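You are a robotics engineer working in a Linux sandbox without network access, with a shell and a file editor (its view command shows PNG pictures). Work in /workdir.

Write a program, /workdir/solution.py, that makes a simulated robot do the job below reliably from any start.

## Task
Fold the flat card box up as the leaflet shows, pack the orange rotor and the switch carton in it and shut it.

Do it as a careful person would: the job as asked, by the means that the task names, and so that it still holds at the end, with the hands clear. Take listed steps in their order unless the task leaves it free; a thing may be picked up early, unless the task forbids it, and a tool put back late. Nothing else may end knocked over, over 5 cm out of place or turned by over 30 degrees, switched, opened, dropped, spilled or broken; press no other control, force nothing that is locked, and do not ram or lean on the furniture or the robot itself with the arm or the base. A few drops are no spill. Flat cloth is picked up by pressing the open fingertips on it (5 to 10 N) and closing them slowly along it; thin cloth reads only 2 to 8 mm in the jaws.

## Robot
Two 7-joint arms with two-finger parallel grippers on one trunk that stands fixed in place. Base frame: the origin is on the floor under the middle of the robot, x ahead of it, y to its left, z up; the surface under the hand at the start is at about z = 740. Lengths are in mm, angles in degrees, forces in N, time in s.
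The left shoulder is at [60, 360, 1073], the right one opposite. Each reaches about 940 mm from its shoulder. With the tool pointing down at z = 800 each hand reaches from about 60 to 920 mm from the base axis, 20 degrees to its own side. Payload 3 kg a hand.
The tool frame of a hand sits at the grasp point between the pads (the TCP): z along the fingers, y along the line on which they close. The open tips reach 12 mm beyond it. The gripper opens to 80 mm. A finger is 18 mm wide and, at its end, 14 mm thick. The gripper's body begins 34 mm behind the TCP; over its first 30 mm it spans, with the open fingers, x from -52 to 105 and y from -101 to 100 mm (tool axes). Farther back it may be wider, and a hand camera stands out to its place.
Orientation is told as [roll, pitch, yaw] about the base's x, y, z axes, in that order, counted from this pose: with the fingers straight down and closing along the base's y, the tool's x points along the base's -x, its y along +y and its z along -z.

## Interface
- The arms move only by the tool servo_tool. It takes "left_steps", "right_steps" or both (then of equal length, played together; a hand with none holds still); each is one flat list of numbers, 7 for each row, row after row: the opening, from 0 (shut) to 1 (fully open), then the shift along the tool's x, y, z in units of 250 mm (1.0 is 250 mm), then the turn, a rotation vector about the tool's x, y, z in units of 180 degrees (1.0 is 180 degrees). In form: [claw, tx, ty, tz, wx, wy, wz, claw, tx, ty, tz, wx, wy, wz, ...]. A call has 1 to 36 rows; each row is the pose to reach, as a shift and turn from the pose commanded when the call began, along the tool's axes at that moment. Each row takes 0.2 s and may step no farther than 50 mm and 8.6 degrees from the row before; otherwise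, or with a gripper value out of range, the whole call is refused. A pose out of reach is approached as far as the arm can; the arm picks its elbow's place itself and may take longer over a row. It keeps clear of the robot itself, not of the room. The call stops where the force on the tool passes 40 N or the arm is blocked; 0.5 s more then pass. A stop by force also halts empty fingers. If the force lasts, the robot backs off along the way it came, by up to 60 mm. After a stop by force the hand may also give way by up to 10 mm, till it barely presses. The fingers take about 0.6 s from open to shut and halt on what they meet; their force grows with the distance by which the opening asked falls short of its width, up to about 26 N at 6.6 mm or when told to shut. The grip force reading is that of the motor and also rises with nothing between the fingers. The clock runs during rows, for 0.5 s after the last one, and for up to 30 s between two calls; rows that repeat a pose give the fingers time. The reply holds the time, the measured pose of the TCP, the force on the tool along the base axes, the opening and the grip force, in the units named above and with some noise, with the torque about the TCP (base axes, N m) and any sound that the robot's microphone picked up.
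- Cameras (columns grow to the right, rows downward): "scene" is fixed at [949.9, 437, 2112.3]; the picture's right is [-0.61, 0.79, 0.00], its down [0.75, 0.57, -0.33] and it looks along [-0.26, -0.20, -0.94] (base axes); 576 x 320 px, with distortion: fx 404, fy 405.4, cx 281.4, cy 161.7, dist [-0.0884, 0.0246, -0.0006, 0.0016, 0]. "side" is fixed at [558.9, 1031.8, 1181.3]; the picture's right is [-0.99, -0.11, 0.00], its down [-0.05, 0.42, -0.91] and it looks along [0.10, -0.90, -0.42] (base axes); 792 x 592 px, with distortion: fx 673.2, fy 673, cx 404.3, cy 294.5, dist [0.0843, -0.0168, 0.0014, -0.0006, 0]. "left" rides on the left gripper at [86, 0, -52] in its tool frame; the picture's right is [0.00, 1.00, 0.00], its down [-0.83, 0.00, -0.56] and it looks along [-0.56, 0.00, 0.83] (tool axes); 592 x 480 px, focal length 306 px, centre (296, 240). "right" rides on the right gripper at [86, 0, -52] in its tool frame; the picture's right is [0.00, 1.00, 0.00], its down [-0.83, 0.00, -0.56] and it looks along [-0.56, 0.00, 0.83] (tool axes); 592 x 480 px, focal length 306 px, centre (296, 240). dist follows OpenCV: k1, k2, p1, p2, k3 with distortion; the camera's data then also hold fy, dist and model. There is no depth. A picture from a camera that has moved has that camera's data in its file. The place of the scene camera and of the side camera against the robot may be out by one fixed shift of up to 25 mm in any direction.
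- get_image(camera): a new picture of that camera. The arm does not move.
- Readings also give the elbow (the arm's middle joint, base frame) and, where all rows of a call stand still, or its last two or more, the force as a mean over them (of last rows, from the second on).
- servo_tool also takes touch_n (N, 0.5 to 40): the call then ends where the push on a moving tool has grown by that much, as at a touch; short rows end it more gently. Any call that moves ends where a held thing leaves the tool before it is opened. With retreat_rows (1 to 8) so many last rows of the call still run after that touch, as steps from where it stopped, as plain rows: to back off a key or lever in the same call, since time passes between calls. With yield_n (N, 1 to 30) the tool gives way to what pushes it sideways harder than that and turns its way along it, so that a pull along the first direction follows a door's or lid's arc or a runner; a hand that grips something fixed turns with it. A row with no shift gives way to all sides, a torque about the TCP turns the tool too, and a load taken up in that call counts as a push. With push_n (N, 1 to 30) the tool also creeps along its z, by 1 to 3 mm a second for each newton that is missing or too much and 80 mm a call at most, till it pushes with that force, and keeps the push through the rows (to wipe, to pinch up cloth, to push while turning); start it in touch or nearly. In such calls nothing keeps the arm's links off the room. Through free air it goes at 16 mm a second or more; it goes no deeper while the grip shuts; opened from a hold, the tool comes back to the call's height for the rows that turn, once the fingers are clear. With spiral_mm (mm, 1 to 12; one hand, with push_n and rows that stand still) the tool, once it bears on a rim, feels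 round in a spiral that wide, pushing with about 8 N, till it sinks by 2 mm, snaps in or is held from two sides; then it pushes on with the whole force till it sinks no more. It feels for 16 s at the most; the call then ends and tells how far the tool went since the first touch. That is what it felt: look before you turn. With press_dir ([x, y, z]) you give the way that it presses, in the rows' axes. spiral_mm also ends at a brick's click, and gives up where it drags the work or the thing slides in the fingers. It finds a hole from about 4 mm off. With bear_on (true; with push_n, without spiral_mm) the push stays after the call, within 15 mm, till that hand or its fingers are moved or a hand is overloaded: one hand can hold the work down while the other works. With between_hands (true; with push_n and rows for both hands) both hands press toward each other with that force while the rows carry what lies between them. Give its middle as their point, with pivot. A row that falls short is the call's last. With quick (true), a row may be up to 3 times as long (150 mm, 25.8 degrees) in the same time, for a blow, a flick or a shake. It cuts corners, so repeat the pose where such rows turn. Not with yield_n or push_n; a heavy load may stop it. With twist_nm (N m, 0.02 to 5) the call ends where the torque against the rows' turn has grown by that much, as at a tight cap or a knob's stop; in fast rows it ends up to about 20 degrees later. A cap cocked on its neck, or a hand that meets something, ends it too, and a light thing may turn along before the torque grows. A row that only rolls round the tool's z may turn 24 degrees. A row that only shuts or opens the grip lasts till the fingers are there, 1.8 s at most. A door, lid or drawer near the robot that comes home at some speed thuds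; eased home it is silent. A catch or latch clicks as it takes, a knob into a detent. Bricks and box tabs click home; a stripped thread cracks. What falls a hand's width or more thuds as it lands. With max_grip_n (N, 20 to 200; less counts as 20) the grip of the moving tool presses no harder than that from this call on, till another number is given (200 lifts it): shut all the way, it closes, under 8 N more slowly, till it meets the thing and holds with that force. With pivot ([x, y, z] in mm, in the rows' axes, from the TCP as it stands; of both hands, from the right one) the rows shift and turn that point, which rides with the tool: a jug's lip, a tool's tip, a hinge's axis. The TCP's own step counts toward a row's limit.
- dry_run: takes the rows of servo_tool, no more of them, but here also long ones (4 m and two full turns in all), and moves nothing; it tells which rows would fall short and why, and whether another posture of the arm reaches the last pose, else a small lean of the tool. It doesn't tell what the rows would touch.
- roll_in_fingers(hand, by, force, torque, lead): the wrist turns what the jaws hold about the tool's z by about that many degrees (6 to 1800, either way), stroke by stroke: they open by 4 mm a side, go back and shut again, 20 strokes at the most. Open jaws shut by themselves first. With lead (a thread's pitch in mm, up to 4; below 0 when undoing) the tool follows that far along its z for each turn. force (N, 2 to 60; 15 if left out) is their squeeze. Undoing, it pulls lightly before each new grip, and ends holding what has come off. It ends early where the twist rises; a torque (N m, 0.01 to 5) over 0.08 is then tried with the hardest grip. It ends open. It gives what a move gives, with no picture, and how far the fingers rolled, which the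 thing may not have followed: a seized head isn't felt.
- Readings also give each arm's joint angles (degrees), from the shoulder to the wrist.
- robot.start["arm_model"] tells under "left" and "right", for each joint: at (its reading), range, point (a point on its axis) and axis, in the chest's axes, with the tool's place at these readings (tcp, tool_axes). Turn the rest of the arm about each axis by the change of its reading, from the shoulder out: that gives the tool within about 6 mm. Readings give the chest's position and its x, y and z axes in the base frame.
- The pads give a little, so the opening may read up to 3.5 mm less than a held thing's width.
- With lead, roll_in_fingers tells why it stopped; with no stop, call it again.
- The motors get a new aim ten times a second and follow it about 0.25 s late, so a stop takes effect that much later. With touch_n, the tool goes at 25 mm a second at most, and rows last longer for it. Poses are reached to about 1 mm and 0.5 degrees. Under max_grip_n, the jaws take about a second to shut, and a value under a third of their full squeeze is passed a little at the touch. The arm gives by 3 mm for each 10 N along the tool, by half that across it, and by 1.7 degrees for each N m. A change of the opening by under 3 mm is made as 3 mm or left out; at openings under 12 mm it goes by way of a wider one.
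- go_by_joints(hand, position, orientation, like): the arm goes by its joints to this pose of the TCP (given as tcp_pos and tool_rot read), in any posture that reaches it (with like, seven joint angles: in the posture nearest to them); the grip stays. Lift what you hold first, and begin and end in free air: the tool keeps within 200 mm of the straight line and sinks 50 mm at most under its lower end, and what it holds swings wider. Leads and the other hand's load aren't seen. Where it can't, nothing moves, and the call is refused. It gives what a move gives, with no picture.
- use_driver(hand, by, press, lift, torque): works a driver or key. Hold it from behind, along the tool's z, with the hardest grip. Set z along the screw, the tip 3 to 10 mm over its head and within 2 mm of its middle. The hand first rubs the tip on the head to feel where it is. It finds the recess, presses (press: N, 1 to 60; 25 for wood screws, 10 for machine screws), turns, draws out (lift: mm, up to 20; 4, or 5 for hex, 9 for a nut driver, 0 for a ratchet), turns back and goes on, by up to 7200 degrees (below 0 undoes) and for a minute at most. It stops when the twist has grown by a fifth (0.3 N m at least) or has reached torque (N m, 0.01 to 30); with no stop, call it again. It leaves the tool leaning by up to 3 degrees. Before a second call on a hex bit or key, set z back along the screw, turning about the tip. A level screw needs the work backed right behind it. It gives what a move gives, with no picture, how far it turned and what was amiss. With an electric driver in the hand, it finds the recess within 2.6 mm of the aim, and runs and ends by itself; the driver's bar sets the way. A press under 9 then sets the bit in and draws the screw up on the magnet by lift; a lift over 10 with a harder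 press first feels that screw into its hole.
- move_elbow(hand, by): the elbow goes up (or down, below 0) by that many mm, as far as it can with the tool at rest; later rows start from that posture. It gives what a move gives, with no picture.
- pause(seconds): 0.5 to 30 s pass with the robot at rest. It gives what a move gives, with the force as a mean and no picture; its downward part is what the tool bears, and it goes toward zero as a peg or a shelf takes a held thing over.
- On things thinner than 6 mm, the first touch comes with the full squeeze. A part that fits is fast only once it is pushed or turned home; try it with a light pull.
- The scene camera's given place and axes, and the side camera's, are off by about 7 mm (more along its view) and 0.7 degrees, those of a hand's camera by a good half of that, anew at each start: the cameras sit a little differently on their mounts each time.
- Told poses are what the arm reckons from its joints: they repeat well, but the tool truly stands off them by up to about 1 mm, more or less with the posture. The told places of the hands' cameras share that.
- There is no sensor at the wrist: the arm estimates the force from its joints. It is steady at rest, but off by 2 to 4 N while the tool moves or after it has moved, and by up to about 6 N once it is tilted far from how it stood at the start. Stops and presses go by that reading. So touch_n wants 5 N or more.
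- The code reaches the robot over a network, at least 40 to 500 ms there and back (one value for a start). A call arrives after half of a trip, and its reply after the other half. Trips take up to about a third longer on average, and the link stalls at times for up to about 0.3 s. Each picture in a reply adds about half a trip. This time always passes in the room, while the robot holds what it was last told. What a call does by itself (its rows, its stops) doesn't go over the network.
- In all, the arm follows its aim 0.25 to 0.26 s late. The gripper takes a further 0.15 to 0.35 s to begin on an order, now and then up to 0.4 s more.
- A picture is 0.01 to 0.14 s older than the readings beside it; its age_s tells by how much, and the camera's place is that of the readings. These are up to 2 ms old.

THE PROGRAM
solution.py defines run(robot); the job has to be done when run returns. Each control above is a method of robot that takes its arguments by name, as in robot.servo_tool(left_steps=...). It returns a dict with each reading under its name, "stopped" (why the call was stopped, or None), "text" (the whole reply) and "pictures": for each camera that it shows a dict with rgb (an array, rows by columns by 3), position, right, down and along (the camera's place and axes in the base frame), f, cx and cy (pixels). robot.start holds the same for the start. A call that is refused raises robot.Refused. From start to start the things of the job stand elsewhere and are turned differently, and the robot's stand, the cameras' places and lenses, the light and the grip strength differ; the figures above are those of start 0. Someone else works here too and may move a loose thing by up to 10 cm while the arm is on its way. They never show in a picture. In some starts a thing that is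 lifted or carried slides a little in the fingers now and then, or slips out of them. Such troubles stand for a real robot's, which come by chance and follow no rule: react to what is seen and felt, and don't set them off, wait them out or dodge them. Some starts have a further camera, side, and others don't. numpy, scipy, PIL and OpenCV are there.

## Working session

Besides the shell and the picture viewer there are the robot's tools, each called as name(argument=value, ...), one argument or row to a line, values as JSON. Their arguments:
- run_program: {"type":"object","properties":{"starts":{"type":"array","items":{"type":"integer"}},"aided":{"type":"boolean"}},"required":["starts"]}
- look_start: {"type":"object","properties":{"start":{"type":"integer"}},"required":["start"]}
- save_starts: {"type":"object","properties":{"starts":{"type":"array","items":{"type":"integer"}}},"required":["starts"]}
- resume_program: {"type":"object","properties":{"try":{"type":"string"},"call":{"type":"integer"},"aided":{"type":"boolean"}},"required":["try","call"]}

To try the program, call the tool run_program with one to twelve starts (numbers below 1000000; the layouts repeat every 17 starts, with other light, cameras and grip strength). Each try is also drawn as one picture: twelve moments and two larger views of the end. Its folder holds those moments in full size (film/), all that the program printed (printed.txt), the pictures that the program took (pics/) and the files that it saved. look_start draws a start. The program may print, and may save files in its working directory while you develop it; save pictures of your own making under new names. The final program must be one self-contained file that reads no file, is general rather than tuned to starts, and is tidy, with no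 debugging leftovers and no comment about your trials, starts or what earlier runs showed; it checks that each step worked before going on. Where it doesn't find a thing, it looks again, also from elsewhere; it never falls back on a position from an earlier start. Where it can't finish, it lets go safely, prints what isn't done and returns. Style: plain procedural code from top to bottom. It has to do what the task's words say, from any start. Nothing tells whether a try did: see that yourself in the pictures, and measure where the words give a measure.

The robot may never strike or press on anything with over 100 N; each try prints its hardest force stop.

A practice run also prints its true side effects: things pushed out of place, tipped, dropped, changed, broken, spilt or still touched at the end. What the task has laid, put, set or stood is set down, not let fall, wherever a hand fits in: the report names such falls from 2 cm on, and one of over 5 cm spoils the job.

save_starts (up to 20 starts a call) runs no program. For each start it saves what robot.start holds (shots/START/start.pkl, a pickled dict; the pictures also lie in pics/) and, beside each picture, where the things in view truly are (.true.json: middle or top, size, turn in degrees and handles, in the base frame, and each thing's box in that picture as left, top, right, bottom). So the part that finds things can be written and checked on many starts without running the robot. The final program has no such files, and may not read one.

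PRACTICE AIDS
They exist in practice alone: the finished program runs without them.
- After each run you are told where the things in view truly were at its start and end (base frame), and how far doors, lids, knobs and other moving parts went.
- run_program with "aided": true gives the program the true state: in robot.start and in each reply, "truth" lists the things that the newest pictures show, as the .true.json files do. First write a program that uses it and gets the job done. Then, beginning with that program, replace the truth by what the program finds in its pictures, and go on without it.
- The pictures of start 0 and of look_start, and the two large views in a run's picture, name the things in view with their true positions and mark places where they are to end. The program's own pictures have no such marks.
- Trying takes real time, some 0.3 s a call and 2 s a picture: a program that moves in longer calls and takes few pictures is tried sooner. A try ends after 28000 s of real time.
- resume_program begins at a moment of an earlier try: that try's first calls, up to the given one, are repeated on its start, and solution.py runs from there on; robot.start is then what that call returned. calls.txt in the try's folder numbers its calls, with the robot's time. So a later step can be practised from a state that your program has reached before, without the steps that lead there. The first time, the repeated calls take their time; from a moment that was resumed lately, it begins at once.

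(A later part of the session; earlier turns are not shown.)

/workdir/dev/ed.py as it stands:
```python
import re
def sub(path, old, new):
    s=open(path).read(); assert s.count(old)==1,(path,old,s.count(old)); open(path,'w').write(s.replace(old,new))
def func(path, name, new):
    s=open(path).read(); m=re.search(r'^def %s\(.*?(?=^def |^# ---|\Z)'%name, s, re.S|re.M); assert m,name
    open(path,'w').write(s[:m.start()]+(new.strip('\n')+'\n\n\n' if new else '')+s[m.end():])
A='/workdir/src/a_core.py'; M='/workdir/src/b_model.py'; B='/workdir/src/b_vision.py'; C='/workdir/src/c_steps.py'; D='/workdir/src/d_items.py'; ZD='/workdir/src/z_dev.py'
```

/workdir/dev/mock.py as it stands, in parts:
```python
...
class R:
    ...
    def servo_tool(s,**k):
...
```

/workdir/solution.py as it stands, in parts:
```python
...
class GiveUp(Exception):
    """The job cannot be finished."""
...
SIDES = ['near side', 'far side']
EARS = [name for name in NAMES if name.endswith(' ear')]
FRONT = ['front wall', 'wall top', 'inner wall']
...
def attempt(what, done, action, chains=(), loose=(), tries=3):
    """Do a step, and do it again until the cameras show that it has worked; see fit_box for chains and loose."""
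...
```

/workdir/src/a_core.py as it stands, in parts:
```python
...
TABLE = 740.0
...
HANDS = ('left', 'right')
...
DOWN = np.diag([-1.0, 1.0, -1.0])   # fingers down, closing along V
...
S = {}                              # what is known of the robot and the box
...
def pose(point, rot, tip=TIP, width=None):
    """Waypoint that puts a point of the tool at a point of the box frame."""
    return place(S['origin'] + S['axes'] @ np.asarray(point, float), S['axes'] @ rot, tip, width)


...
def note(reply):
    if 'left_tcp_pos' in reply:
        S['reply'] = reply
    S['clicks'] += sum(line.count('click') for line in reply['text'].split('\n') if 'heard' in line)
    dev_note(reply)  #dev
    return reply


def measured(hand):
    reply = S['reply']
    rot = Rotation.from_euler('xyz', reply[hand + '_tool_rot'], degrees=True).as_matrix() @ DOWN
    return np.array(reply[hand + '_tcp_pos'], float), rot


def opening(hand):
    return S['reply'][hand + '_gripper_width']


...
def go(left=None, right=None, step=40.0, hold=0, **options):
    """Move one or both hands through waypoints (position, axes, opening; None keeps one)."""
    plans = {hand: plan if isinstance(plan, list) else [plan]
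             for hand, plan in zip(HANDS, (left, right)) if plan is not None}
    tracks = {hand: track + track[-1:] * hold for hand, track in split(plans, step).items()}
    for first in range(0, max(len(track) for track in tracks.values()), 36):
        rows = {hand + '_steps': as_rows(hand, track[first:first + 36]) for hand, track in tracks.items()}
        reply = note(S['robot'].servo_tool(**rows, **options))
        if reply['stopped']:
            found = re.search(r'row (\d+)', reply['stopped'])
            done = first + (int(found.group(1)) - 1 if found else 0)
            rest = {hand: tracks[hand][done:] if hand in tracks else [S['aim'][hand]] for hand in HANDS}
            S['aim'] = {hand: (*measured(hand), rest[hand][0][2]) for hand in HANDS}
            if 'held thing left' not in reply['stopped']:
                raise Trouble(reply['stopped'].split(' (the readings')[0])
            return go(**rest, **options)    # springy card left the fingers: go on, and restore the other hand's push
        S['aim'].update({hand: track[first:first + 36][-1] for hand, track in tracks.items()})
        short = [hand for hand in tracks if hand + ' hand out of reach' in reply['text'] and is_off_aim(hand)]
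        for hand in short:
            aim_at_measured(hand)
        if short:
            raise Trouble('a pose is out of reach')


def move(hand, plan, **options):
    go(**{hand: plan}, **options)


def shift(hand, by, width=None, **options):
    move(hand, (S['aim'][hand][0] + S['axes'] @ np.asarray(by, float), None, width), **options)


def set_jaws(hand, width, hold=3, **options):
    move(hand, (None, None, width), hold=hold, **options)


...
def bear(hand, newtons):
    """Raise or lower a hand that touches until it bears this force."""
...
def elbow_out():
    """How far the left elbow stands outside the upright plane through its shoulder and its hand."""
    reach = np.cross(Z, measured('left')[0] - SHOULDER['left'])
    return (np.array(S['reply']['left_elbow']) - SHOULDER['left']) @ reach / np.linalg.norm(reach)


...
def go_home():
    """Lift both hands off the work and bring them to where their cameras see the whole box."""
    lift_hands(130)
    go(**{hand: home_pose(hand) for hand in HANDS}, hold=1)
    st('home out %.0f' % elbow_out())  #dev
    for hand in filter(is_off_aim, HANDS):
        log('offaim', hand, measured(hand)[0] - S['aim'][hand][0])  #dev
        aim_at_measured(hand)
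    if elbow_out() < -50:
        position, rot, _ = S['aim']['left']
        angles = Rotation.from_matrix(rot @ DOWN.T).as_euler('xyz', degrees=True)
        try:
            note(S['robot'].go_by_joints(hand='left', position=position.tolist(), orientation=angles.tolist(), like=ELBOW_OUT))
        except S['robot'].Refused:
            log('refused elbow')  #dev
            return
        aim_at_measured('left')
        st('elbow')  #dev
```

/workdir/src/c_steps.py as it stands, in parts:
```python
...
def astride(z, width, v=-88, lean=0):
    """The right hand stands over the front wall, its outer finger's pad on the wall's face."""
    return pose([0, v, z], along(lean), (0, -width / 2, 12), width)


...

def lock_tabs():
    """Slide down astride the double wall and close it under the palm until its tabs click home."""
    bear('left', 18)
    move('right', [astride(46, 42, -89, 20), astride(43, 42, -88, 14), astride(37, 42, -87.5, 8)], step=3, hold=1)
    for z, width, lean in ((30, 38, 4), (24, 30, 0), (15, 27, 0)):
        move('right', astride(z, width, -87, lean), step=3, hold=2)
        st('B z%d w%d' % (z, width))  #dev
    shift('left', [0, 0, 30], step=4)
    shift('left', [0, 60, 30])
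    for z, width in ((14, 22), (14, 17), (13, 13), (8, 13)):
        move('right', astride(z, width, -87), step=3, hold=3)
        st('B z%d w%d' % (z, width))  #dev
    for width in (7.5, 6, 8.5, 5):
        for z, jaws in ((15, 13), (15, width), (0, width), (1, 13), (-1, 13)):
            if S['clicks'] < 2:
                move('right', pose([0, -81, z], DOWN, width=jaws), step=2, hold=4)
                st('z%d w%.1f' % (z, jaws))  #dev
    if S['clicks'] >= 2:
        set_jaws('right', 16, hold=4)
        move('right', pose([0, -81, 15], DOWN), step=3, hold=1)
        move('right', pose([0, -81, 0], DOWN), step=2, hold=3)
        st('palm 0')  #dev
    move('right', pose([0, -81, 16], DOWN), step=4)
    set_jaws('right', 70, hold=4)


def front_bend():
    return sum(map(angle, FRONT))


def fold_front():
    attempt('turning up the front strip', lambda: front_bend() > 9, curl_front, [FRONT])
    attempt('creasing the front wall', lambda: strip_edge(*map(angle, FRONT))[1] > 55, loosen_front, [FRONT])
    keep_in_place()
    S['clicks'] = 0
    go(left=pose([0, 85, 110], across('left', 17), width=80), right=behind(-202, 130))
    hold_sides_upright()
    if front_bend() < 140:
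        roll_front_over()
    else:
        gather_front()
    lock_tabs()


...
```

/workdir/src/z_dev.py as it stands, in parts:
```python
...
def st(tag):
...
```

```bash
cd /workdir && for t in 080_start53 080_start54 080_start57 080_start60; do echo "# $t"; sed -n '/^ears held/,/^== foldiandlocki/p' runs/$t/detail.txt | sed -E 's/ t=[0-9]+//; s/sw[-0-9\/]+ //; s/  */ /g; s/gap[0-9]+ [a-z0-9-]+ //; s/#[0-9]+ //' | grep -v '^home' | cut -c1-130 | head -24; done
```

```text
# 080_start53
ears held L 2 84 42.0 F -5 1 21 w48 R 0 -213 130.1 F 1 1 0 
l0 L 2 85 43.7 F -2 1 17 w49 R 0 -176 60.6 F 0 -1 0 
l46 L 2 85 43.6 F -1 2 16 w49 R 0 -148 82.2 F 1 1 0 
psi25 L 2 85 42.4 F -1 0 20 w48 R 0 -76 60.4 F 0 1 0 w42 
B z30 w38 L 2 85 42.3 F 0 0 21 w48 R 0 -68 31.9 F 1 0 0 w38 
B z24 w30 L 2 85 42.3 F 0 0 21 w48 R 0 -72 24.8 F 1 0 1 w30 
B z15 w27 L 2 85 42.3 F 0 0 21 w48 R 0 -73 15.1 F 0 0 0 w27 
B z14 w22 L 0 144 95.5 F 0 1 1 w52 R 0 -75 14.0 F 1 -1 1 w22 
B z14 w17 L 0 144 95.5 F 0 1 1 w52 R 1 -78 13.8 F 0 0 0 w17 
B z13 w13 L 0 144 95.5 F 0 1 1 w52 R 0 -80 12.9 F 1 1 0 w13 
B z8 w13 L 0 144 95.5 F 0 1 1 w52 R 0 -80 7.9 F 1 1 0 w13 
z15 w13.0 L 0 144 95.5 F 0 1 1 w52 R 0 -80 14.6 F 1 0 0 w13 
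z15 w7.5 L 0 144 95.5 F 0 1 1 w52 R 0 -80 14.5 F 1 0 0 w8 
z0 w7.5 L 0 144 95.6 F 0 1 1 w52 R 1 -80 3.4 F 0 0 7 w8 
z1 w13.0 L 0 144 95.6 F 0 0 1 w52 R 1 -80 3.6 F 0 1 5 w13 
z-1 w13.0 L -1 144 95.6 F 0 0 1 w52 R 1 -80 3.1 F -1 -1 9 w13 
z15 w13.0 L 0 144 95.5 F 0 1 1 w52 R 1 -80 14.9 F 0 0 0 w13 
z15 w6.0 L 0 144 95.5 F 0 1 1 w52 R 1 -80 14.9 F 0 0 0 w6 
z0 w6.0 L 0 144 95.6 F 0 0 1 w52 R 1 -81 3.4 F 0 -2 6 w6 
z1 w13.0 L 0 144 95.6 F 0 0 1 w52 R 1 -81 3.6 F 0 0 4 w13 
z-1 w13.0 L -1 144 95.6 F 0 0 1 w52 R 1 -80 3.2 F -1 -2 8 w13 
z15 w13.0 L 0 144 95.5 F 0 1 2 w52 R 0 -81 15.1 F 0 0 -2 w13 
z15 w8.5 L 0 144 95.5 F 0 0 1 w52 R 0 -81 15.1 F 0 0 -2 w8 
z0 w8.5 L 0 144 95.6 F 0 1 1 w52 R 1 -81 3.3 F -2 -2 7 w8 
# 080_start54
ears held L 2 84 42.9 F -4 -2 21 w49 R 0 -214 130.5 F 0 2 0 
l0 L 2 85 44.5 F -2 -1 15 w50 R 0 -183 33.2 F -1 -5 4 
l46 L 2 85 44.5 F -2 -2 16 w50 R 1 -96 76.0 F 1 0 5 
psi25 L 2 85 42.3 F -3 -1 21 w49 R 0 -77 62.5 F -1 -1 5 w42 
B z30 w38 L 2 85 42.6 F -3 -1 22 w49 R 1 -68 33.5 F -1 -1 7 w38 
B z24 w30 L 2 85 42.4 F -3 -1 22 w49 R 0 -71 25.9 F 1 3 4 w30 
B z15 w27 L 2 85 42.4 F -2 -2 22 w49 R 0 -73 17.2 F 1 3 4 w25 
B z14 w22 L 0 145 92.9 F 0 -1 1 w52 R 0 -76 15.0 F -1 1 5 w24 
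B z14 w17 L 0 145 92.9 F 0 -1 1 w52 R 0 -78 15.2 F -1 1 4 w20 
B z13 w13 L 0 145 92.9 F 0 -1 1 w52 R 1 -80 15.6 F -2 1 4 w16 
B z8 w13 L 0 145 93.1 F 0 -1 1 w52 R 1 -80 15.6 F -6 -2 14 w16 
z15 w13.0 L 0 145 92.9 F 0 -1 1 w52 R 0 -82 15.6 F -3 0 4 w15 
z15 w7.5 L 0 145 92.8 F 0 -1 1 w52 R 0 -82 15.7 F -2 1 0 w9 
 >> heard: click, click
z0 w7.5 L 0 145 93.2 F 0 -1 2 w52 R 2 -80 10.4 F -7 -5 20 w10 
palm 0 L 0 145 93.1 F 0 -1 1 w52 R 1 -79 9.8 F -5 -3 18 w16 
== foldiandlockifrontwall box 607 150 1.5 Ns=88 Fs=88 fw=88 wt=97 iw=90 
# 080_start57
ears held L 1 84 42.2 F -4 1 20 w49 R -1 -214 130.8 F -2 1 -1 
l0 L 1 85 43.8 F -2 1 15 w49 R 0 -183 32.6 F -3 -3 3 
l46 L 2 85 43.8 F -2 1 15 w49 R 0 -96 76.8 F -1 -2 4 
psi25 L 2 84 41.4 F -3 1 22 w48 R -1 -77 62.4 F -3 0 3 w42 
B z30 w38 L 2 84 41.9 F -3 1 22 w49 R 1 -68 35.7 F -1 -2 6 w39 
B z24 w30 L 2 84 41.8 F -3 1 23 w49 R 0 -72 27.7 F 0 -2 6 w30 
 >> stopped in row 4 (right hand): the held thing left the tool
B z15 w27 L 3 84 41.7 F -3 -1 30 w50 R 1 -74 18.0 F -1 -2 5 w26 
B z14 w22 L 0 145 87.3 F 0 1 0 w52 R 0 -76 13.9 F -2 0 1 w21 
 >> stopped in row 4 (right hand): the held thing left the tool
B z14 w17 L 0 145 91.7 F 0 1 -1 w52 R 0 -79 13.4 F -3 0 -2 w16 
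B z13 w13 L 0 145 91.7 F 0 1 -1 w52 R 0 -80 13.5 F -2 1 0 w14 
B z8 w13 L 0 145 91.8 F 0 1 -1 w52 R 0 -80 12.3 F -4 -1 8 w14 
 >> stopped in row 8 (right hand): the held thing left the tool
z15 w13.0 L 0 145 91.7 F 0 1 0 w52 R -1 -81 15.2 F -2 0 0 w13 
z15 w7.5 L 0 145 91.7 F 0 1 -1 w52 R -1 -81 15.0 F -2 0 0 w9 
z0 w7.5 L -1 145 92.0 F 0 1 0 w52 R 2 -80 11.3 F -6 -3 20 w10 
 >> heard: click, click
z1 w13.0 L -1 145 92.0 F 0 1 0 w52 R 2 -78 10.3 F -5 -1 18 w13 
palm 0 L -1 145 92.0 F 0 1 0 w52 R 0 -79 10.5 F -7 -2 17 w16 
== foldiandlockifrontwall box 603 151 1.4 Ns=87 Fs=90 FF=83 fw=88 wt=63 iw=110 
# 080_start60
ears held L 1 84 41.9 F -4 -1 23 w48 R 0 -214 131.0 F 0 1 2 
l0 L 2 85 42.8 F 0 0 15 w48 R 0 -184 32.4 F -1 -5 5 
l46 L 2 85 42.8 F 0 0 15 w48 R 1 -97 77.0 F 1 -1 4 
psi25 L 2 84 41.7 F -2 0 21 w47 R 0 -76 62.3 F 1 1 7 w43 
B z30 w38 L 2 85 42.1 F -1 0 21 w48 R 2 -69 35.8 F 0 -3 10 w39 
 >> stopped in row 5 (right hand): the held thing left the tool
B z24 w30 L 2 84 41.6 F -3 -2 31 w49 R 1 -72 26.7 F -1 0 6 w31 
B z15 w27 L 3 84 41.6 F -3 -2 31 w49 R 2 -74 18.8 F 1 1 8 w27 
B z14 w22 L 0 144 87.9 F 1 -2 -1 w52 R 1 -76 14.6 F 0 2 4 w22 
B z14 w17 L 0 144 87.9 F 1 -2 -1 w52 R 0 -79 14.8 F -1 2 5 w19 
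B z13 w13 L 0 144 87.9 F 1 -2 -1 w52 R 1 -81 14.7 F 0 2 7 w16 
B z8 w13 L 0 144 88.1 F 1 -2 -1 w52 R 1 -81 14.7 F -3 1 16 w16 
z15 w13.0 L 0 144 87.9 F 1 -2 -1 w52 R 0 -82 14.9 F -1 1 3 w16 
z15 w7.5 L 0 144 87.9 F 1 -2 -1 w52 R 0 -81 14.8 F -1 1 2 w9 
 >> heard: click, click
z0 w7.5 L 0 144 88.2 F 1 -2 -1 w52 R 2 -81 10.6 F -6 -4 22 w10 
palm 0 L 0 144 88.2 F 1 -1 -1 w52 R 1 -79 10.1 F -5 -1 19 w16 
== foldiandlockifrontwall box 599 153 1.5 Ns=88 Fs=88 FF=84 fw=87 wt=98 iw=90 
```

```bash
cd /workdir && for t in 080_start56 080_start51; do echo "# $t"; sed -n '/^psi25/,/^== foldiandlocki/p' runs/$t/detail.txt | sed -E 's/ t=[0-9]+//; s/sw[-0-9\/]+ //; s/  */ /g; s/gap[0-9]+ [a-z0-9-]+ //; s/#[0-9]+ //; s/L [-0-9]+ 14[45] [0-9.]+ F [-0-9 ]+w5[0-9] //' | grep -v '^home' | cut -c1-130 | head -48; done; grep -h offaim runs/080*/log.txt | head
```

```text
# 080_start56
psi25 L 1 85 42.2 F -1 1 19 w47 R 0 -77 61.9 F -1 -2 5 w42 
B z30 w38 L 1 85 42.2 F -2 3 18 w47 R 0 -68 34.6 F -1 1 4 w40 
B z24 w30 L 1 85 41.8 F -2 2 18 w47 R 1 -72 28.6 F 0 -2 8 w31 
 >> stopped in row 5 (right hand): the held thing left the tool
B z15 w27 L 2 85 42.6 F -4 -1 30 w52 R 1 -74 18.2 F -3 -2 5 w28 
B z14 w22 R 2 -74 16.5 F 1 4 4 w24 
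B z14 w17 R 1 -76 16.9 F -1 4 6 w22 
B z13 w13 R 1 -78 16.6 F -1 4 7 w22 
B z8 w13 R 1 -78 16.6 F -4 0 17 w22 
z15 w13.0 R 1 -80 16.8 F -1 3 5 w21 
z15 w7.5 R 1 -80 16.8 F -1 3 5 w21 
z0 w7.5 R 2 -79 16.3 F -11 -4 33 w20 
z1 w13.0 R 2 -79 16.3 F -11 -4 31 w20 
z-1 w13.0 R 2 -79 15.9 F -10 -5 32 w20 
z15 w13.0 R 1 -80 16.0 F 1 3 3 w18 
z15 w6.0 R 1 -81 16.0 F 0 0 4 w14 
z0 w6.0 R 3 -80 14.8 F -9 -6 29 w14 
 >> stopped in row 3 (right hand): the force on the tool passed its limit at 69 N 
trouble R 2 -80 11.4 F 0 1 1 w14 
== foldiandlockifrontwall box 597 124 2.7 Ns=79 Fs=78 FF=92 fw=50 wt=72 iw=37 
# 080_start51
psi25 L 1 85 44.0 F -1 2 20 w49 R 0 -78 61.3 F -2 -4 5 w42 
B z30 w38 L 0 84 43.0 F -2 2 18 w48 R 1 -68 34.7 F 1 -2 6 w39 
B z24 w30 L 1 84 43.0 F -1 2 18 w49 R 1 -72 27.4 F 1 -2 6 w29 
 >> stopped in row 3 (right hand): the held thing left the tool
B z15 w27 L 2 85 43.4 F -4 -1 26 w51 R 1 -73 17.6 F 0 0 6 w26 
B z14 w22 R 2 -75 15.7 F -1 2 5 w24 
B z14 w17 R 1 -78 16.2 F -1 1 6 w20 
B z13 w13 R 2 -80 16.3 F 1 1 6 w16 
B z8 w13 R 2 -80 16.3 F -4 -2 16 w16 
z15 w13.0 R 1 -80 16.2 F 0 1 5 w15 
z15 w7.5 R 1 -81 16.2 F -1 -1 4 w9 
 >> heard: click, click | stopped in row 12 (right hand): the force on the tool passed its limit at 40 N 
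trouble R 2 -80 10.1 F 1 -1 1 w10 
== foldiandlockifrontwall box 602 150 2.0 Ns=87 Fs=89 fw=87 wt=98 iw=90 
offaim left [ 0.5 -0.4 -3.2]
offaim right [-0.2 -2.5 -3. ]
offaim left [ 0.6  0.1 -2.8]
offaim left [-0.2 -0.2 -2.9]
offaim right [-1.  -0.6 -2.4]
offaim left [ 0.5 -0.9 -3. ]
offaim left [-0.  -0.3 -2.5]
```

```bash
cd /workdir && cat > /tmp/e.py <<'EOF'
exec(open('/workdir/dev/ed.py').read())
sub(A,"""        reply = note(S['robot'].servo_tool(**rows, **options))
""","""        resting = {hand: measured(hand) for hand in HANDS if hand not in tracks}
        reply = note(S['robot'].servo_tool(**rows, **options))
""")
sub(A,"S['aim'] = {hand: (*measured(hand), rest[hand][0][2]) for hand in HANDS}","S['aim'] = {hand: (*resting.get(hand, measured(hand)), rest[hand][0][2]) for hand in HANDS}    # a stop aims both anew")
sub(A,"    st('home out %.0f' % elbow_out())  #dev\n","    st('home out %.0f %s' % (elbow_out(), [measured(h)[0] - S['aim'][h][0] for h in HANDS]))  #dev\n")
func(C,'lock_tabs','''
def close_double_wall():
    """Slide down astride the double wall and draw its inner wall in; the left hand leaves once the ears are caught."""
    bear('left', 18)
    move('right', [astride(46, 42, -89, 20), astride(43, 42, -88, 14), astride(37, 42, -87.5, 8)], step=3, hold=1)
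    for z, width, lean in ((30, 38, 4), (24, 30, 0), (15, 27, 0)):
        move('right', astride(z, width, -87, lean), step=3, hold=2)
        st('B z%d w%d' % (z, width))  #dev
    shift('left', [0, 0, 30], step=4)
    shift('left', [0, 60, 30])
    for z, width in ((14, 22), (14, 17), (13, 13)):
        move('right', astride(z, width, -87), step=3, hold=3)
        st('B z%d w%d' % (z, width))  #dev


def lock_tabs():
    """Squeeze the double wall flat and press it down under the palm until its tabs click home."""
    def at(z, width):
        move('right', pose([0, -81, z], DOWN, width=width), step=2, hold=4)
        st('z%d w%.1f' % (z, width))  #dev

    for z, width in ((15, 7.5), (19, 6), (15, 8.5), (22, 5), (17, 6), (15, 5)):
        if S['clicks'] < 2:
            at(z, 13)
            at(z, width)
        for z, jaws in ((4, width), (0, width), (1, 13), (-1, 13)):
            if S['clicks'] < 2 and (opening('right') < 12 or z < 4 and measured('right')[0][2] < TABLE + 25):
                at(z, jaws)
    if S['clicks'] >= 2:
        for z in (15, 1):
            at(z, 16)
    move('right', pose([0, -81, 16], DOWN), step=4)
    set_jaws('right', 70, hold=4)
''')
sub(C,"""    lock_tabs()


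def front_is""","""    close_double_wall()
    lock_tabs()


def front_is""")
sub(C,"if front_bend() < 140:","if front_bend() < 100:")
EOF
python3 /tmp/e.py && ./mk vision 080_start58:172 080_start52:160 080_start55:160 080_start56:212 072_start44:151 080_start51:163 084_start56:274 && grep -n '' runs/084_start56/log.txt | cut -c1-150
```

```text
1:turniupfrontstrip #234 t=433 box 598 146 1.7 e -0.0 -1.2 0.4 Ns=74/74 Fs=73/73 NF=87/87 FF=88/89 NB=89/88 FB=90/90 wt=23/14 iw=-3/6 
2:creasfrontwall #248 t=466 box 599 147 1.7 e -0.2 -0.6 0.4 fw=36/34 wt=17/15 
3:TROUBLE folding and locking the front wall stopped in row 5 (left hand): the force on the tool passed its limit at 40 N
4:offaim left [-0.4  0.  -2.6]
5:foldiandlockifrontwall #274 t=520 box 600 148 1.8 e 0.0 -0.7 0.4 NF=76/87 FF=77/87 fw=52/52 wt=3/53 iw=77/24 
6:TROUBLE folding and locking the front wall stopped in row 10 (right hand): the force on the tool passed its limit at 40 N
7:offaim left [ 0.7 -0.8 -2.6]
8:offaim right [ 0.7 -1.2 -2.5]
9:foldiandlockifrontwall #297 t=569 box 601 148 1.9 e 0.0 -0.5 0.5 wt=6/53 
10:TROUBLE folding and locking the front wall stopped in row 3 (right hand): the force on the tool passed its limit at 46 N
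11:offaim left [-0.5 -0.5 -3.4]
12:offaim right [ 0.1 -1.4 -2.7]
13:foldiandlockifrontwall #321 t=619 box 603 148 1.9 e -0.1 -0.6 0.4 FF=81/88 
14:GIVEUP folding and locking the front wall
```

resume_program(
  try="080_start56",
  call=212,
  aided=true,
)

```text
start 56: the program ran to its end; ended at 581 s after 89 calls; force stops 0; side effects: none; picture: runs/085_start56/film.png
truly, at the start (base frame, mm): flat card box middle [746.0, 295.0, 741.0], turned 17.0 degrees; orange rotor middle [747.0, -68.0, 749.0], turned -125.0 degrees; flat card box inside top [745.0, 296.0, 743.0], turned 17.0 degrees; switch carton middle [609.0, -36.0, 749.0], turned -30.0 degrees; flat card box left back ear middle [600.0, 368.0, 741.0], turned to 0.0 degrees (shut 90.0, open 0.0); flat card box left lid wing middle [577.0, 478.0, 741.0], turned to 0.0 degrees (shut 90.0, open 0.0); flat card box left side middle [633.0, 260.0, 741.0], turned to 0.0 degrees (shut 90.0, open 0.0); flat card box back wall middle [713.0, 403.0, 741.0], turned to -0.0 degrees (shut 90.0, open 0.0); flat card box lid middle [681.0, 506.0, 741.0], turned to 0.0 degrees (shut 90.0, open 0.0); flat card box lid flap middle [651.0, 605.0, 741.0], turned to 0.0 degrees (shut 90.0, open 0.0); flat card box left front ear middle [666.0, 153.0, 741.0], turned to -0.0 degrees (shut 90.0, open 0.0)
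truly, at the end (base frame, mm): flat card box middle [600.0, 152.0, 742.0], turned 2.0 degrees; orange rotor middle [756.0, -87.0, 749.0], turned -125.0 degrees; flat card box inside top [600.0, 154.0, 743.0], turned 2.0 degrees; switch carton middle [659.0, -158.0, 749.0], turned -29.0 degrees; flat card box wall top middle [602.0, 69.0, 795.0], turned to 86.2 degrees (shut 90.0, open 0.0); flat card box front wall middle [602.0, 65.0, 768.0], turned to 89.5 degrees (shut 90.0, open 0.0); flat card box inner wall middle [602.0, 72.0, 769.0], turned to 93.0 degrees (shut 90.0, open 0.0); flat card box left front ear middle [539.0, 67.0, 768.0], turned to 89.6 degrees (shut 90.0, open 0.0); flat card box right front ear middle [665.0, 71.0, 768.0], turned to 89.6 degrees (shut 90.0, open 0.0); flat card box lid middle [593.0, 373.0, 741.0], turned to 0.0 degrees (shut 90.0, open 0.0); flat card box lid flap middle [590.0, 477.0, 742.0], turned to 0.0 degrees (shut 90.0, open 0.0); flat card box left lid wing middle [485.0, 374.0, 742.0], turned to 0.1 degrees (shut 90.0, open 0.0); flat card box right lid wing middle [701.0, 380.0, 742.0], turned to 0.2 degrees (shut 90.0, open 0.0); flat card box left side middle [508.0, 149.0, 768.0], turned to 89.1 degrees (shut 90.0, open 0.0); flat card box right side middle [692.0, 155.0, 768.0], turned to 89.1 degrees (shut 90.0, open 0.0); flat card box back wall middle [596.0, 265.0, 742.0], turned to -0.0 degrees (shut 90.0, open 0.0)
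truly, parts that move: flat card box left back ear turns from 90 (shut) to 0 (open) degrees: 0 at the start, 0 to 89.4 on the way, 88 at the end; flat card box left lid wing turns from 90 (shut) to 0 (open) degrees: 0 at the start, 0 to 0.1 on the way, 0.1 at the end; flat card box left side turns from 90 (shut) to 0 (open) degrees: 0 at the start, 0 to 92 on the way, 89.1 at the end; flat card box back wall turns from 90 (shut) to 0 (open) degrees: -0 at the start, -0.1 to 1.9 on the way, -0 at the end; flat card box lid turns from 90 (shut) to 0 (open) degrees: 0 at the start, 0 to 0.7 on the way, 0 at the end; flat card box lid flap turns from 90 (shut) to 0 (open) degrees: 0 at the start, 0 to 0 on the way, 0 at the end; flat card box left front ear turns from 90 (shut) to 0 (open) degrees: -0 at the start, -0 to 90.9 on the way, 89.6 at the end; flat card box right front ear turns from 90 (shut) to 0 (open) degrees: 88.7 at the start, 88.7 to 90.9 on the way, 89.6 at the end
Not done: test, and all that follows it.
```

```bash
cd /workdir && t=$(ls runs | tail -1); echo $t; dev/RR $t 14 60 150; grep '^home' runs/$t/detail.txt | cut -c1-80
```

```text
085_start56
== creasfrontwall box 598 147 1.7 e 0.0 -0.9 0.5 fw=36/35 
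ears held L(-6 1 21) R 1 -214 131.1 F 0 2 0 | 1 1 y1 Ns=92 Fs=90 NB=87 FB=89
l0 L(-4 0 20) R 1 -202 39.9 F -1 1 0 w42 | 1 1 y1 NF=88
l85 L(-3 1 21) R 1 -96 76.3 F 2 -1 3 w42 | 2 1 y1 NF=90 FF=90 fw=90 wt=29 iw=10
psi25 L(-4 2 20) R 1 -79 60.6 F 1 -3 3 w42 | 2 1 y1 wt=51 iw=14
 >> row 5 (right hand): the held thing left the tool
B z30 w38 L(-2 3 22) R 1 -70 32.8 F 0 0 7 w38 | 2 1 y1 Fs=92 fw=89 wt=88 iw=39
 >> row 5 (right hand): the held thing left the tool
B z24 w30 L(-1 0 23) R 2 -72 26.6 F 0 -1 3 w31 | 3 2 y1 NB=89 FB=91 fw=90 wt=98 iw=44
 >> row 6 (right hand): the held thing left the tool
B z15 w27 L(0 -1 23) R 1 -73 17.0 F 0 0 6 w28 | 3 2 y1 iw=56
B z14 w22 L(-1 1 0) R -1 -75 14.7 F 0 0 3 w24 | 1 3 y2 Ns=91 fw=90 wt=97 iw=62
B z14 w17 L(-1 1 0) R 0 -78 15.1 F 0 0 2 w23 | 1 1 y2 Ns=90 Fs=90 wt=93 iw=68
B z13 w13 L(-1 1 0) R 0 -78 15.1 F -1 2 5 w22 | 1 1 y2 wt=91 iw=70
z15 w13.0 L(-1 1 0) R 0 -80 15.4 F 0 2 2 w21 | 1 -1 y2 wt=86 iw=78
z15 w7.5 L(-1 1 0) R 0 -80 15.4 F 0 2 2 w20 | 1 -1 y2 wt=85 iw=79
z19 w13.0 L(-1 1 0) R 0 -80 19.3 F 0 2 1 w18 | 1 0 y2 t1 Ns=88 Fs=88 FB=90 wt=80 iw=88 bw=1
z19 w6.0 L(-1 1 0) R 0 -80 19.0 F 1 2 2 w15 | 1 2 y2 t1 wt=75 iw=96
z15 w13.0 L(-1 1 0) R -1 -80 15.5 F -2 0 3 w16 | 1 2 y2 iw=97 bw=0
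z15 w8.5 L(-1 1 0) R -1 -80 15.5 F -2 1 3 w12 | 1 3 y2 NF=91 FF=91 fw=90 wt=69 iw=106
z22 w13.0 L(-1 1 0) R -1 -80 21.2 F -1 1 -1 w15 | 1 1 y2 t2 NF=90 FF=90 fw=89 wt=74 iw=98
z22 w5.0 L(-1 1 0) R 0 -80 21.7 F -1 1 0 w12 | 1 3 y2 t2 wt=70 iw=105 bw=2
z17 w13.0 L(-1 1 0) R 0 -80 16.6 F 0 2 0 w13 | 1 3 y2 iw=106 bw=-0
z17 w6.0 L(-1 1 0) R 0 -80 16.6 F -1 2 0 w9 | 1 5 y2 iw=110
 >> heard: click, click
z4 w6.0 L(-1 0 0) R 1 -80 10.4 F -3 -1 13 w9 | 2 5 y2 wt=80 iw=100
z15 w16.0 L(-1 0 0) R 0 -80 14.2 F -1 3 1 w16 | 2 5 y2 iw=99
z1 w16.0 L(-1 0 0) R 1 -78 9.9 F -6 0 17 w16 | 2 5 y2 fw=90 wt=86 iw=94
== foldiandlockifrontwall box 600 151 2.1 e -0.2 -1.0 0.4 Ns=88/89 Fs=88/89 FF=83/90 fw=87/90 wt=98/86 iw=90/93 
home out 15 [array([-0.6,  0.6,  0.9]), array([ 1.3,  0.2, -0.2])] #233 t=435 sw
home out 17 [array([-0.7,  0.7,  0.7]), array([ 0.4,  0.1, -0.4])] #248 t=468 sw
home out 22 [array([ 0.7,  0.1, -0.3]), array([-0.3,  1.2,  0.1])] #297 t=575 sw
```

resume_program(
  try="084_start56",
  call=274,
  aided=true,
)

```text
start 56: the program ran to its end; ended at 877 s after 183 calls; force stops 2, the hardest at 40 N; side effects: none; picture: runs/086_start56/film.png
truly, at the start (base frame, mm): flat card box middle [746.0, 295.0, 741.0], turned 17.0 degrees; orange rotor middle [747.0, -68.0, 749.0], turned -125.0 degrees; flat card box inside top [745.0, 296.0, 743.0], turned 17.0 degrees; switch carton middle [609.0, -36.0, 749.0], turned -30.0 degrees; flat card box left back ear middle [600.0, 368.0, 741.0], turned to 0.0 degrees (shut 90.0, open 0.0); flat card box left lid wing middle [577.0, 478.0, 741.0], turned to 0.0 degrees (shut 90.0, open 0.0); flat card box left side middle [633.0, 260.0, 741.0], turned to 0.0 degrees (shut 90.0, open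 0.0); flat card box back wall middle [713.0, 403.0, 741.0], turned to -0.0 degrees (shut 90.0, open 0.0); flat card box lid middle [681.0, 506.0, 741.0], turned to 0.0 degrees (shut 90.0, open 0.0); flat card box lid flap middle [651.0, 605.0, 741.0], turned to 0.0 degrees (shut 90.0, open 0.0); flat card box left front ear middle [666.0, 153.0, 741.0], turned to -0.0 degrees (shut 90.0, open 0.0)
truly, at the end (base frame, mm): flat card box middle [604.0, 147.0, 742.0], turned 1.0 degrees; orange rotor middle [756.0, -87.0, 749.0], turned -125.0 degrees; flat card box inside top [604.0, 148.0, 743.0], turned 1.0 degrees; switch carton middle [659.0, -158.0, 749.0], turned -29.0 degrees; flat card box inner wall middle [607.0, 9.0, 790.0], turned to 24.2 degrees (shut 90.0, open 0.0); flat card box wall top middle [607.0, 8.0, 761.0], turned to 51.9 degrees (shut 90.0, open 0.0); flat card box left front ear middle [528.0, 63.0, 779.0], turned to 91.4 degrees (shut 90.0, open 0.0); flat card box right front ear middle [683.0, 65.0, 778.0], turned to 90.9 degrees (shut 90.0, open 0.0); flat card box front wall middle [606.0, 35.0, 750.0], turned to 17.9 degrees (shut 90.0, open 0.0); flat card box lid middle [600.0, 368.0, 741.0], turned to 0.0 degrees (shut 90.0, open 0.0); flat card box lid flap middle [598.0, 471.0, 742.0], turned to 0.6 degrees (shut 90.0, open 0.0); flat card box left lid wing middle [492.0, 369.0, 742.0], turned to 0.3 degrees (shut 90.0, open 0.0); flat card box right lid wing middle [708.0, 373.0, 742.0], turned to 0.2 degrees (shut 90.0, open 0.0); flat card box left side middle [500.0, 145.0, 765.0], turned to 62.4 degrees (shut 90.0, open 0.0); flat card box right side middle [708.0, 149.0, 765.0], turned to 63.0 degrees (shut 90.0, open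 0.0); flat card box left back ear middle [523.0, 239.0, 778.0], turned to 68.7 degrees (shut 90.0, open 0.0)
truly, parts that move: flat card box left back ear turns from 90 (shut) to 0 (open) degrees: 0 at the start, 0 to 119.2 on the way, 68.7 at the end; flat card box left lid wing turns from 90 (shut) to 0 (open) degrees: 0 at the start, 0 to 0.3 on the way, 0.3 at the end; flat card box left side turns from 90 (shut) to 0 (open) degrees: 0 at the start, 0 to 92 on the way, 62.4 at the end; flat card box back wall turns from 90 (shut) to 0 (open) degrees: -0 at the start, -1.9 to 2.3 on the way, -0 at the end; flat card box lid turns from 90 (shut) to 0 (open) degrees: 0 at the start, -0.8 to 0.1 on the way, 0 at the end; flat card box lid flap turns from 90 (shut) to 0 (open) degrees: 0 at the start, 0 to 0.6 on the way, 0.6 at the end; flat card box left front ear turns from 90 (shut) to 0 (open) degrees: -0 at the start, -0 to 158.2 on the way, 91.4 at the end; flat card box right front ear turns from 90 (shut) to 0 (open) degrees: 88.7 at the start, 86.9 to 158.3 on the way, 90.9 at the end
bringing the blank back: stopped in row 4 (left hand): the force on the tool passed its limit at 40 N
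folding and locking the front wall: the left hand finds nothing to bear on
folding and locking the front wall: the left hand finds nothing to bear on
Not done: folding and locking the front wall, and all that follows it.
```

```bash
cd /workdir && t=$(ls runs | tail -1); echo $t; dev/RR $t 1 60 150
```

```text
086_start56
hold L(-2 -1 19) | 0 0 y1 Ns=76 Fs=75 NF=87 FF=87 NB=88 FB=90 fw=52 wt=53 iw=24
pinch L(-2 13 17) R 90 -58 24.0 F -1 -11 6 w11 | 15 23 y7 Fs=52 NF=155 FF=156 fw=117 wt=42 iw=22
== foldifarfrontear box 612 167 7.2 e -1.7 -0.4 0.1 Ns=62/76 Fs=57/59 NF=76/89 FF=93/90 NB=88/88 FB=90/90 fw=52/67 wt=3/49 iw=77/22 
drag0 L(-1 1 9) | 2 0 y7 Ns=60
 >> row 4 (left hand): the force on the tool passed its limit at 40 N 
trouble L(0 0 0) | 4 16 y6 
== bringblankback box 614 157 6.5 e -1.5 -0.7 0.1 Ns=62/60 
drag0 L(-2 0 9) | 1 0 y6 
drag1 L(0 4 7) | 5 6 y6 
== bringblankback box 613 147 5.9 e -1.2 -0.5 0.2 
hold L(-5 -2 19) | 1 0 y6 
pinch L(1 13 18) R -86 -59 23.3 F -1 -12 9 w10 | -8 19 y0 Ns=47 NF=158 FF=158 fw=121 wt=42 iw=20
== foldinearfrontear box 602 160 0.9 e -0.2 -0.9 0.4 NF=92/92 fw=52/70 
ears held L(-3 2 7) R 0 -214 130.2 F 0 0 -1 | 0 1 y1 Ns=68 Fs=67 NB=87 FB=89
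gathered L(1 -1 2) R 0 -70 55.0 F 1 3 1 w57 | 1 19 y1 t2 Ns=69 Fs=69 NB=106 FB=108 fw=53 wt=53 iw=42 bw=2
 >> row 4 (right hand): the held thing left the tool
B z30 w38 L(0 -1 3) R 0 -68 32.1 F 1 -1 2 w39 | 1 28 y1 Fs=78 NB=114 FB=116 fw=59 wt=62 iw=28 bw=0
B z24 w30 L(0 -1 2) R 1 -73 26.8 F -2 -1 5 w38 | 1 30 y1 Fs=76 NB=116 FB=117 fw=52 iw=41
B z15 w27 L(0 -1 1) R 1 -74 22.7 F -4 -3 15 w38 | 2 34 y1 Ns=70 Fs=74 NB=119 fw=45 wt=65 iw=43
 >> row 2 (right hand): the held thing left the tool
B z14 w22 L(-1 -1 -2) R -2 -78 7.6 F 0 1 1 w22 | 0 55 y1 t1 Ns=68 Fs=69 NB=69 FB=71 fw=4 wt=83 iw=38
B z14 w17 L(-1 0 -2) R -1 -80 7.1 F -1 2 0 w17 | 0 55 y1 t1 fw=1 wt=82
B z13 w13 L(-1 -1 -3) R -1 -82 7.7 F -1 2 4 w14 | 0 55 y1 t1 wt=79
z15 w13.0 L(-1 -1 -2) R -2 -83 8.7 F -1 1 3 w13 | 0 55 y1 wt=78 iw=37
z15 w7.5 L(-1 0 -2) R -2 -83 9.2 F -1 1 4 w10 | 0 55 y1 wt=77
z4 w7.5 L(-1 0 -3) R -1 -82 9.0 F -8 -6 24 w10 | 0 56 y1 
z0 w7.5 L(-1 -1 -3) R -1 -82 8.8 F -12 -7 31 w10 | 0 56 y1 wt=78
z1 w13.0 L(0 0 -3) R -1 -80 7.5 F -7 1 27 w15 | 0 56 y1 wt=75 iw=42
z-1 w13.0 L(0 0 -3) R -1 -80 7.3 F -8 0 30 w16 | 0 56 y1 
z19 w13.0 L(0 0 -3) R -2 -83 12.2 F -1 1 1 w13 | 0 56 y1 fw=3 wt=73 iw=35
z19 w6.0 L(0 0 -3) R -2 -83 12.3 F 0 1 2 w9 | 0 55 y1 
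z4 w6.0 L(0 0 -3) R -1 -83 9.8 F -8 -6 26 w9 | 1 56 y1 fw=0 wt=76
z0 w6.0 L(0 0 -2) R -1 -82 9.7 F -11 -9 34 w9 | 1 56 y1 
z1 w13.0 L(-1 -1 -2) R -1 -80 8.6 F -7 -2 27 w15 | 1 56 y1 wt=74 iw=40
z-1 w13.0 L(-1 -1 -2) R -1 -80 8.5 F -8 -3 31 w15 | 1 56 y1 
z15 w13.0 L(-1 -1 -2) R -1 -83 9.5 F 0 0 4 w13 | 1 56 y1 wt=72 iw=39
z15 w8.5 L(-1 -1 -2) R -1 -83 9.7 F 0 0 5 w9 | 1 56 y1 
z4 w8.5 L(-1 -1 -2) R -1 -82 9.4 F -8 -5 25 w11 | 1 56 y1 wt=74
z0 w8.5 L(-1 -1 -2) R -1 -82 9.3 F -10 -5 30 w11 | 1 56 y1 
z1 w13.0 L(0 -1 -2) R -1 -79 8.2 F -8 -1 26 w16 | 1 56 y1 wt=72 iw=43
z-1 w13.0 L(0 -1 -2) R 0 -80 8.2 F -8 -2 29 w16 | 1 56 y1 
z22 w13.0 L(-1 -1 -2) R -2 -83 15.1 F -1 0 3 w13 | 1 57 y1 fw=5 wt=70 iw=33
z22 w5.0 L(-1 -1 -2) R -2 -83 15.1 F -1 0 2 w7 | 1 56 y1 
z4 w5.0 L(0 -1 -2) R -1 -82 10.9 F -9 -6 28 w7 | 2 57 y1 fw=0 wt=73
z0 w5.0 L(0 -1 -2) R -1 -82 10.9 F -11 -8 36 w7 | 2 57 y1 
z1 w13.0 L(-1 -1 -1) R 0 -80 9.6 F -5 -1 28 w15 | 2 57 y1 wt=66 iw=44
z-1 w13.0 L(-1 -1 -1) R 0 -80 9.5 F -7 -2 32 w15 | 2 57 y1 wt=65 iw=45
z17 w13.0 L(-1 -1 -1) R -1 -83 10.9 F 1 1 2 w13 | 1 57 y1 wt=67 iw=38
z17 w6.0 L(-1 -1 -1) R -1 -83 10.9 F 0 1 2 w7 | 1 58 y1 
z4 w6.0 L(-1 -1 -1) R -1 -82 10.7 F -8 -6 26 w8 | 2 58 y1 wt=68
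z0 w6.0 L(-1 -1 -1) R -1 -82 10.6 F -10 -5 33 w9 | 2 58 y1 
z1 w13.0 L(-1 -1 -1) R -1 -79 9.8 F -7 1 28 w14 | 2 58 y1 wt=65 iw=44
z-1 w13.0 L(-1 -1 -1) R -1 -79 9.7 F -8 -1 32 w15 | 2 58 y1 
z15 w13.0 L(-1 -1 -1) R -1 -82 10.7 F 0 2 5 w13 | 2 58 y1 iw=41
z15 w5.0 L(-1 -1 -1) R -1 -82 11.1 F 1 2 4 w7 | 2 59 y1 wt=66 iw=38
z4 w5.0 L(-1 -1 -1) R -1 -82 11.0 F -7 -2 25 w6 | 2 59 y1 
```

```bash
cd /workdir && cat > src/extra.py <<'EOF'

def fold_lid(): raise GiveUp('test')
_fold_tray = fold_tray
def fold_tray():
    if RESUME != 274: return _fold_tray()
    attempt('folding and locking the front wall', front_is_locked, fold_front, [FRONT], SIDES + EARS, tries=1)
EOF
cat > /tmp/e.py <<'EOF'
exec(open('/workdir/dev/ed.py').read())
sub(C,"((15, 7.5), (19, 6), (15, 8.5), (22, 5), (17, 6), (15, 5)):","((15, 7.5), (19, 6), (15, 8.5), (22, 5), (17, 6), (22, 5), (15, 7.5), (19, 6), (15, 5)):")
EOF
python3 /tmp/e.py; ./mk vision 080_start58:172 080_start52:160 080_start55:160 080_start56:212 072_start44:151 080_start51:163 084_start56:274; grep -n "def lock_tabs" -A22 solution.py
```

```text
1006:def lock_tabs():
1007-    """Squeeze the double wall flat and press it down under the palm until its tabs click home."""
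1008-    def at(z, width):
1009-        move('right', pose([0, -81, z], DOWN, width=width), step=2, hold=4)
1010-        st('z%d w%.1f' % (z, width))  #dev
1011-
1012-    for z, width in ((15, 7.5), (19, 6), (15, 8.5), (22, 5), (17, 6), (22, 5), (15, 7.5), (19, 6), (15, 5)):
1013-        if S['clicks'] < 2:
1014-            at(z, 13)
1015-            at(z, width)
1016-        for z, jaws in ((4, width), (0, width), (1, 13), (-1, 13)):
1017-            if S['clicks'] < 2 and (opening('right') < 12 or z < 4 and measured('right')[0][2] < TABLE + 25):
1018-                at(z, jaws)
1019-    if S['clicks'] >= 2:
1020-        for z in (15, 1):
1021-            at(z, 16)
1022-    move('right', pose([0, -81, 16], DOWN), step=4)
1023-    set_jaws('right', 70, hold=4)
1024-
1025-
1026-def front_bend():
1027-    return sum(map(angle, FRONT))
1028-
```

resume_program(
  try="084_start56",
  call=274,
  aided=true,
)

```text
start 56: the program ran to its end; ended at 635 s after 55 calls; force stops 0; side effects: none; picture: runs/087_start56/film.png
truly, at the start (base frame, mm): flat card box middle [746.0, 295.0, 741.0], turned 17.0 degrees; orange rotor middle [747.0, -68.0, 749.0], turned -125.0 degrees; flat card box inside top [745.0, 296.0, 743.0], turned 17.0 degrees; switch carton middle [609.0, -36.0, 749.0], turned -30.0 degrees; flat card box left back ear middle [600.0, 368.0, 741.0], turned to 0.0 degrees (shut 90.0, open 0.0); flat card box left lid wing middle [577.0, 478.0, 741.0], turned to 0.0 degrees (shut 90.0, open 0.0); flat card box left side middle [633.0, 260.0, 741.0], turned to 0.0 degrees (shut 90.0, open 0.0); flat card box back wall middle [713.0, 403.0, 741.0], turned to -0.0 degrees (shut 90.0, open 0.0); flat card box lid middle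 [681.0, 506.0, 741.0], turned to 0.0 degrees (shut 90.0, open 0.0); flat card box lid flap middle [651.0, 605.0, 741.0], turned to 0.0 degrees (shut 90.0, open 0.0); flat card box left front ear middle [666.0, 153.0, 741.0], turned to -0.0 degrees (shut 90.0, open 0.0)
truly, at the end (base frame, mm): flat card box middle [601.0, 153.0, 742.0], turned 2.0 degrees; orange rotor middle [756.0, -87.0, 749.0], turned -125.0 degrees; flat card box inside top [601.0, 154.0, 743.0], turned 2.0 degrees; switch carton middle [659.0, -158.0, 749.0], turned -29.0 degrees; flat card box wall top middle [603.0, 69.0, 795.0], turned to 83.0 degrees (shut 90.0, open 0.0); flat card box front wall middle [603.0, 66.0, 768.0], turned to 89.5 degrees (shut 90.0, open 0.0); flat card box inner wall middle [603.0, 73.0, 769.0], turned to 96.2 degrees (shut 90.0, open 0.0); flat card box right front ear middle [666.0, 71.0, 769.0], turned to 89.6 degrees (shut 90.0, open 0.0); flat card box left front ear middle [541.0, 68.0, 769.0], turned to 89.6 degrees (shut 90.0, open 0.0); flat card box lid middle [595.0, 374.0, 741.0], turned to 0.0 degrees (shut 90.0, open 0.0); flat card box lid flap middle [592.0, 477.0, 742.0], turned to 0.0 degrees (shut 90.0, open 0.0); flat card box left lid wing middle [487.0, 374.0, 742.0], turned to 0.1 degrees (shut 90.0, open 0.0); flat card box right lid wing middle [702.0, 380.0, 742.0], turned to 0.2 degrees (shut 90.0, open 0.0); flat card box right side middle [693.0, 155.0, 768.0], turned to 88.9 degrees (shut 90.0, open 0.0); flat card box left side middle [509.0, 150.0, 768.0], turned to 88.9 degrees (shut 90.0, open 0.0); flat card box back wall middle [598.0, 266.0, 742.0], turned to -0.1 degrees (shut 90.0, open 0.0)
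truly, parts that move: flat card box left back ear turns from 90 (shut) to 0 (open) degrees: 0 at the start, 0 to 89.5 on the way, 88 at the end; flat card box left lid wing turns from 90 (shut) to 0 (open) degrees: 0 at the start, 0 to 0.1 on the way, 0.1 at the end; flat card box left side turns from 90 (shut) to 0 (open) degrees: 0 at the start, 0 to 92 on the way, 88.9 at the end; flat card box back wall turns from 90 (shut) to 0 (open) degrees: -0 at the start, -0.2 to 1.4 on the way, -0.1 at the end; flat card box lid turns from 90 (shut) to 0 (open) degrees: 0 at the start, 0 to 0.5 on the way, 0 at the end; flat card box lid flap turns from 90 (shut) to 0 (open) degrees: 0 at the start, 0 to 0 on the way, 0 at the end; flat card box left front ear turns from 90 (shut) to 0 (open) degrees: -0 at the start, -0 to 91.2 on the way, 89.6 at the end; flat card box inner wall turns from 90 (shut) to 0 (open) degrees: 24.3 at the start, 24.3 to 109.3 on the way, 96.2 at the end
Not done: test, and all that follows it.
```

```bash
cd /workdir && t=$(ls runs | tail -1); echo $t; dev/RR $t 1 30 150
```

```text
087_start56
ears held L(-4 0 19) R -1 -213 130.3 F 0 2 -1 | 0 0 y1 Ns=92 Fs=91 NF=87 FF=88 NB=88 FB=91 fw=52 wt=53 iw=24
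gathered L(-3 1 19) R -1 -70 55.4 F 1 1 -1 w42 | 1 1 y2 NF=90 FF=90 fw=88 wt=58
B z30 w38 L(-3 0 19) R 0 -68 34.4 F 0 -1 5 w39 | 1 1 y1 fw=90 wt=81 iw=44
 >> row 5 (right hand): the held thing left the tool
B z24 w30 L(-2 1 21) R 0 -72 27.1 F -4 -1 7 w30 | 1 1 y1 Fs=92 NB=89 FB=92 wt=96 iw=46
 >> row 6 (right hand): the held thing left the tool
B z15 w27 L(-1 0 21) R 2 -75 18.7 F 0 -3 7 w26 | 1 1 y1 wt=98 iw=57
B z14 w22 L(-1 0 -1) R 1 -74 15.7 F 0 1 4 w24 | 0 2 y2 Ns=91 FB=90 fw=90 wt=97 iw=62
B z14 w17 L(-1 0 0) R 1 -77 15.5 F -1 2 4 w22 | 0 1 y2 Ns=90 Fs=90 wt=94 iw=67
B z13 w13 L(-1 0 0) R 1 -78 15.6 F -2 3 6 w22 | 0 0 y2 iw=68
z15 w13.0 L(-1 0 0) R 1 -81 15.7 F -1 1 3 w21 | 0 -2 y2 wt=89 iw=73
z15 w7.5 L(-1 0 0) R 1 -81 15.7 F -1 1 3 w21 | 0 -2 y2 iw=74
z19 w13.0 L(-1 0 0) R 1 -80 19.7 F 0 0 2 w19 | 0 -1 y2 t1 Ns=89 Fs=89 wt=82 iw=84 bw=1
z19 w6.0 L(-1 0 0) R 1 -80 19.6 F 0 0 2 w18 | 0 -1 y2 t1 wt=81 iw=86
z15 w13.0 L(-1 0 0) R 0 -80 15.9 F 0 0 3 w18 | 0 0 y2 wt=80 iw=88 bw=0
z15 w8.5 L(-1 0 -1) R 1 -80 15.9 F 0 0 4 w15 | 0 1 y2 NF=91 FF=91 wt=72 iw=99
z22 w13.0 L(-1 0 0) R 1 -81 21.5 F 0 1 -2 w14 | 0 0 y2 t1 NF=90 FF=90
z22 w5.0 L(-1 0 -1) R 1 -80 21.6 F 0 2 -2 w10 | 0 3 y2 t2 wt=70 iw=108 bw=1
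z4 w5.0 L(-1 0 -1) R 2 -80 14.5 F -8 -5 19 w10 | 1 3 y2 iw=109 bw=-0
z0 w5.0 L(-1 0 0) R 3 -80 11.7 F -6 -3 24 w10 | 1 4 y2 
z1 w13.0 L(-1 0 -1) R 3 -79 11.7 F -5 -1 20 w13 | 1 4 y2 
z-1 w13.0 L(-1 0 0) R 3 -79 11.2 F -4 -2 23 w13 | 1 4 y2 
z17 w13.0 L(-1 0 0) R 1 -80 16.7 F -2 3 0 w13 | 1 4 y2 
z17 w6.0 L(-1 0 0) R 1 -80 16.7 F -2 3 1 w9 | 0 4 y2 wt=72
 >> heard: click, click
z4 w6.0 L(-1 0 -1) R 2 -79 10.5 F -5 -2 12 w10 | 1 5 y2 wt=81 iw=100
z15 w16.0 L(-1 0 -1) R 1 -80 14.9 F -2 1 -1 w17 | 1 4 y2 iw=99
z1 w16.0 L(-1 0 -1) R 2 -78 10.1 F -7 0 15 w17 | 1 5 y2 NF=91 FF=91 fw=90 wt=82 iw=97
== foldiandlockifrontwall box 601 152 2.0 e -0.1 -0.8 0.5 Ns=88/89 Fs=88/89 NF=84/90 FF=84/90 NB=89/88 FB=90/90 fw=87/90 wt=101/83 iw=86/96 
```

```bash
cd /workdir && cat > /tmp/e.py <<'EOF'
exec(open('/workdir/dev/ed.py').read())
sub(C,"for z in (15, 1):","for z in (15, -1):")
EOF
python3 /tmp/e.py; ./mk vision 080_start58:172 080_start52:160 080_start55:160 080_start56:212 072_start44:151 080_start51:163
```

```text
(no output)
```

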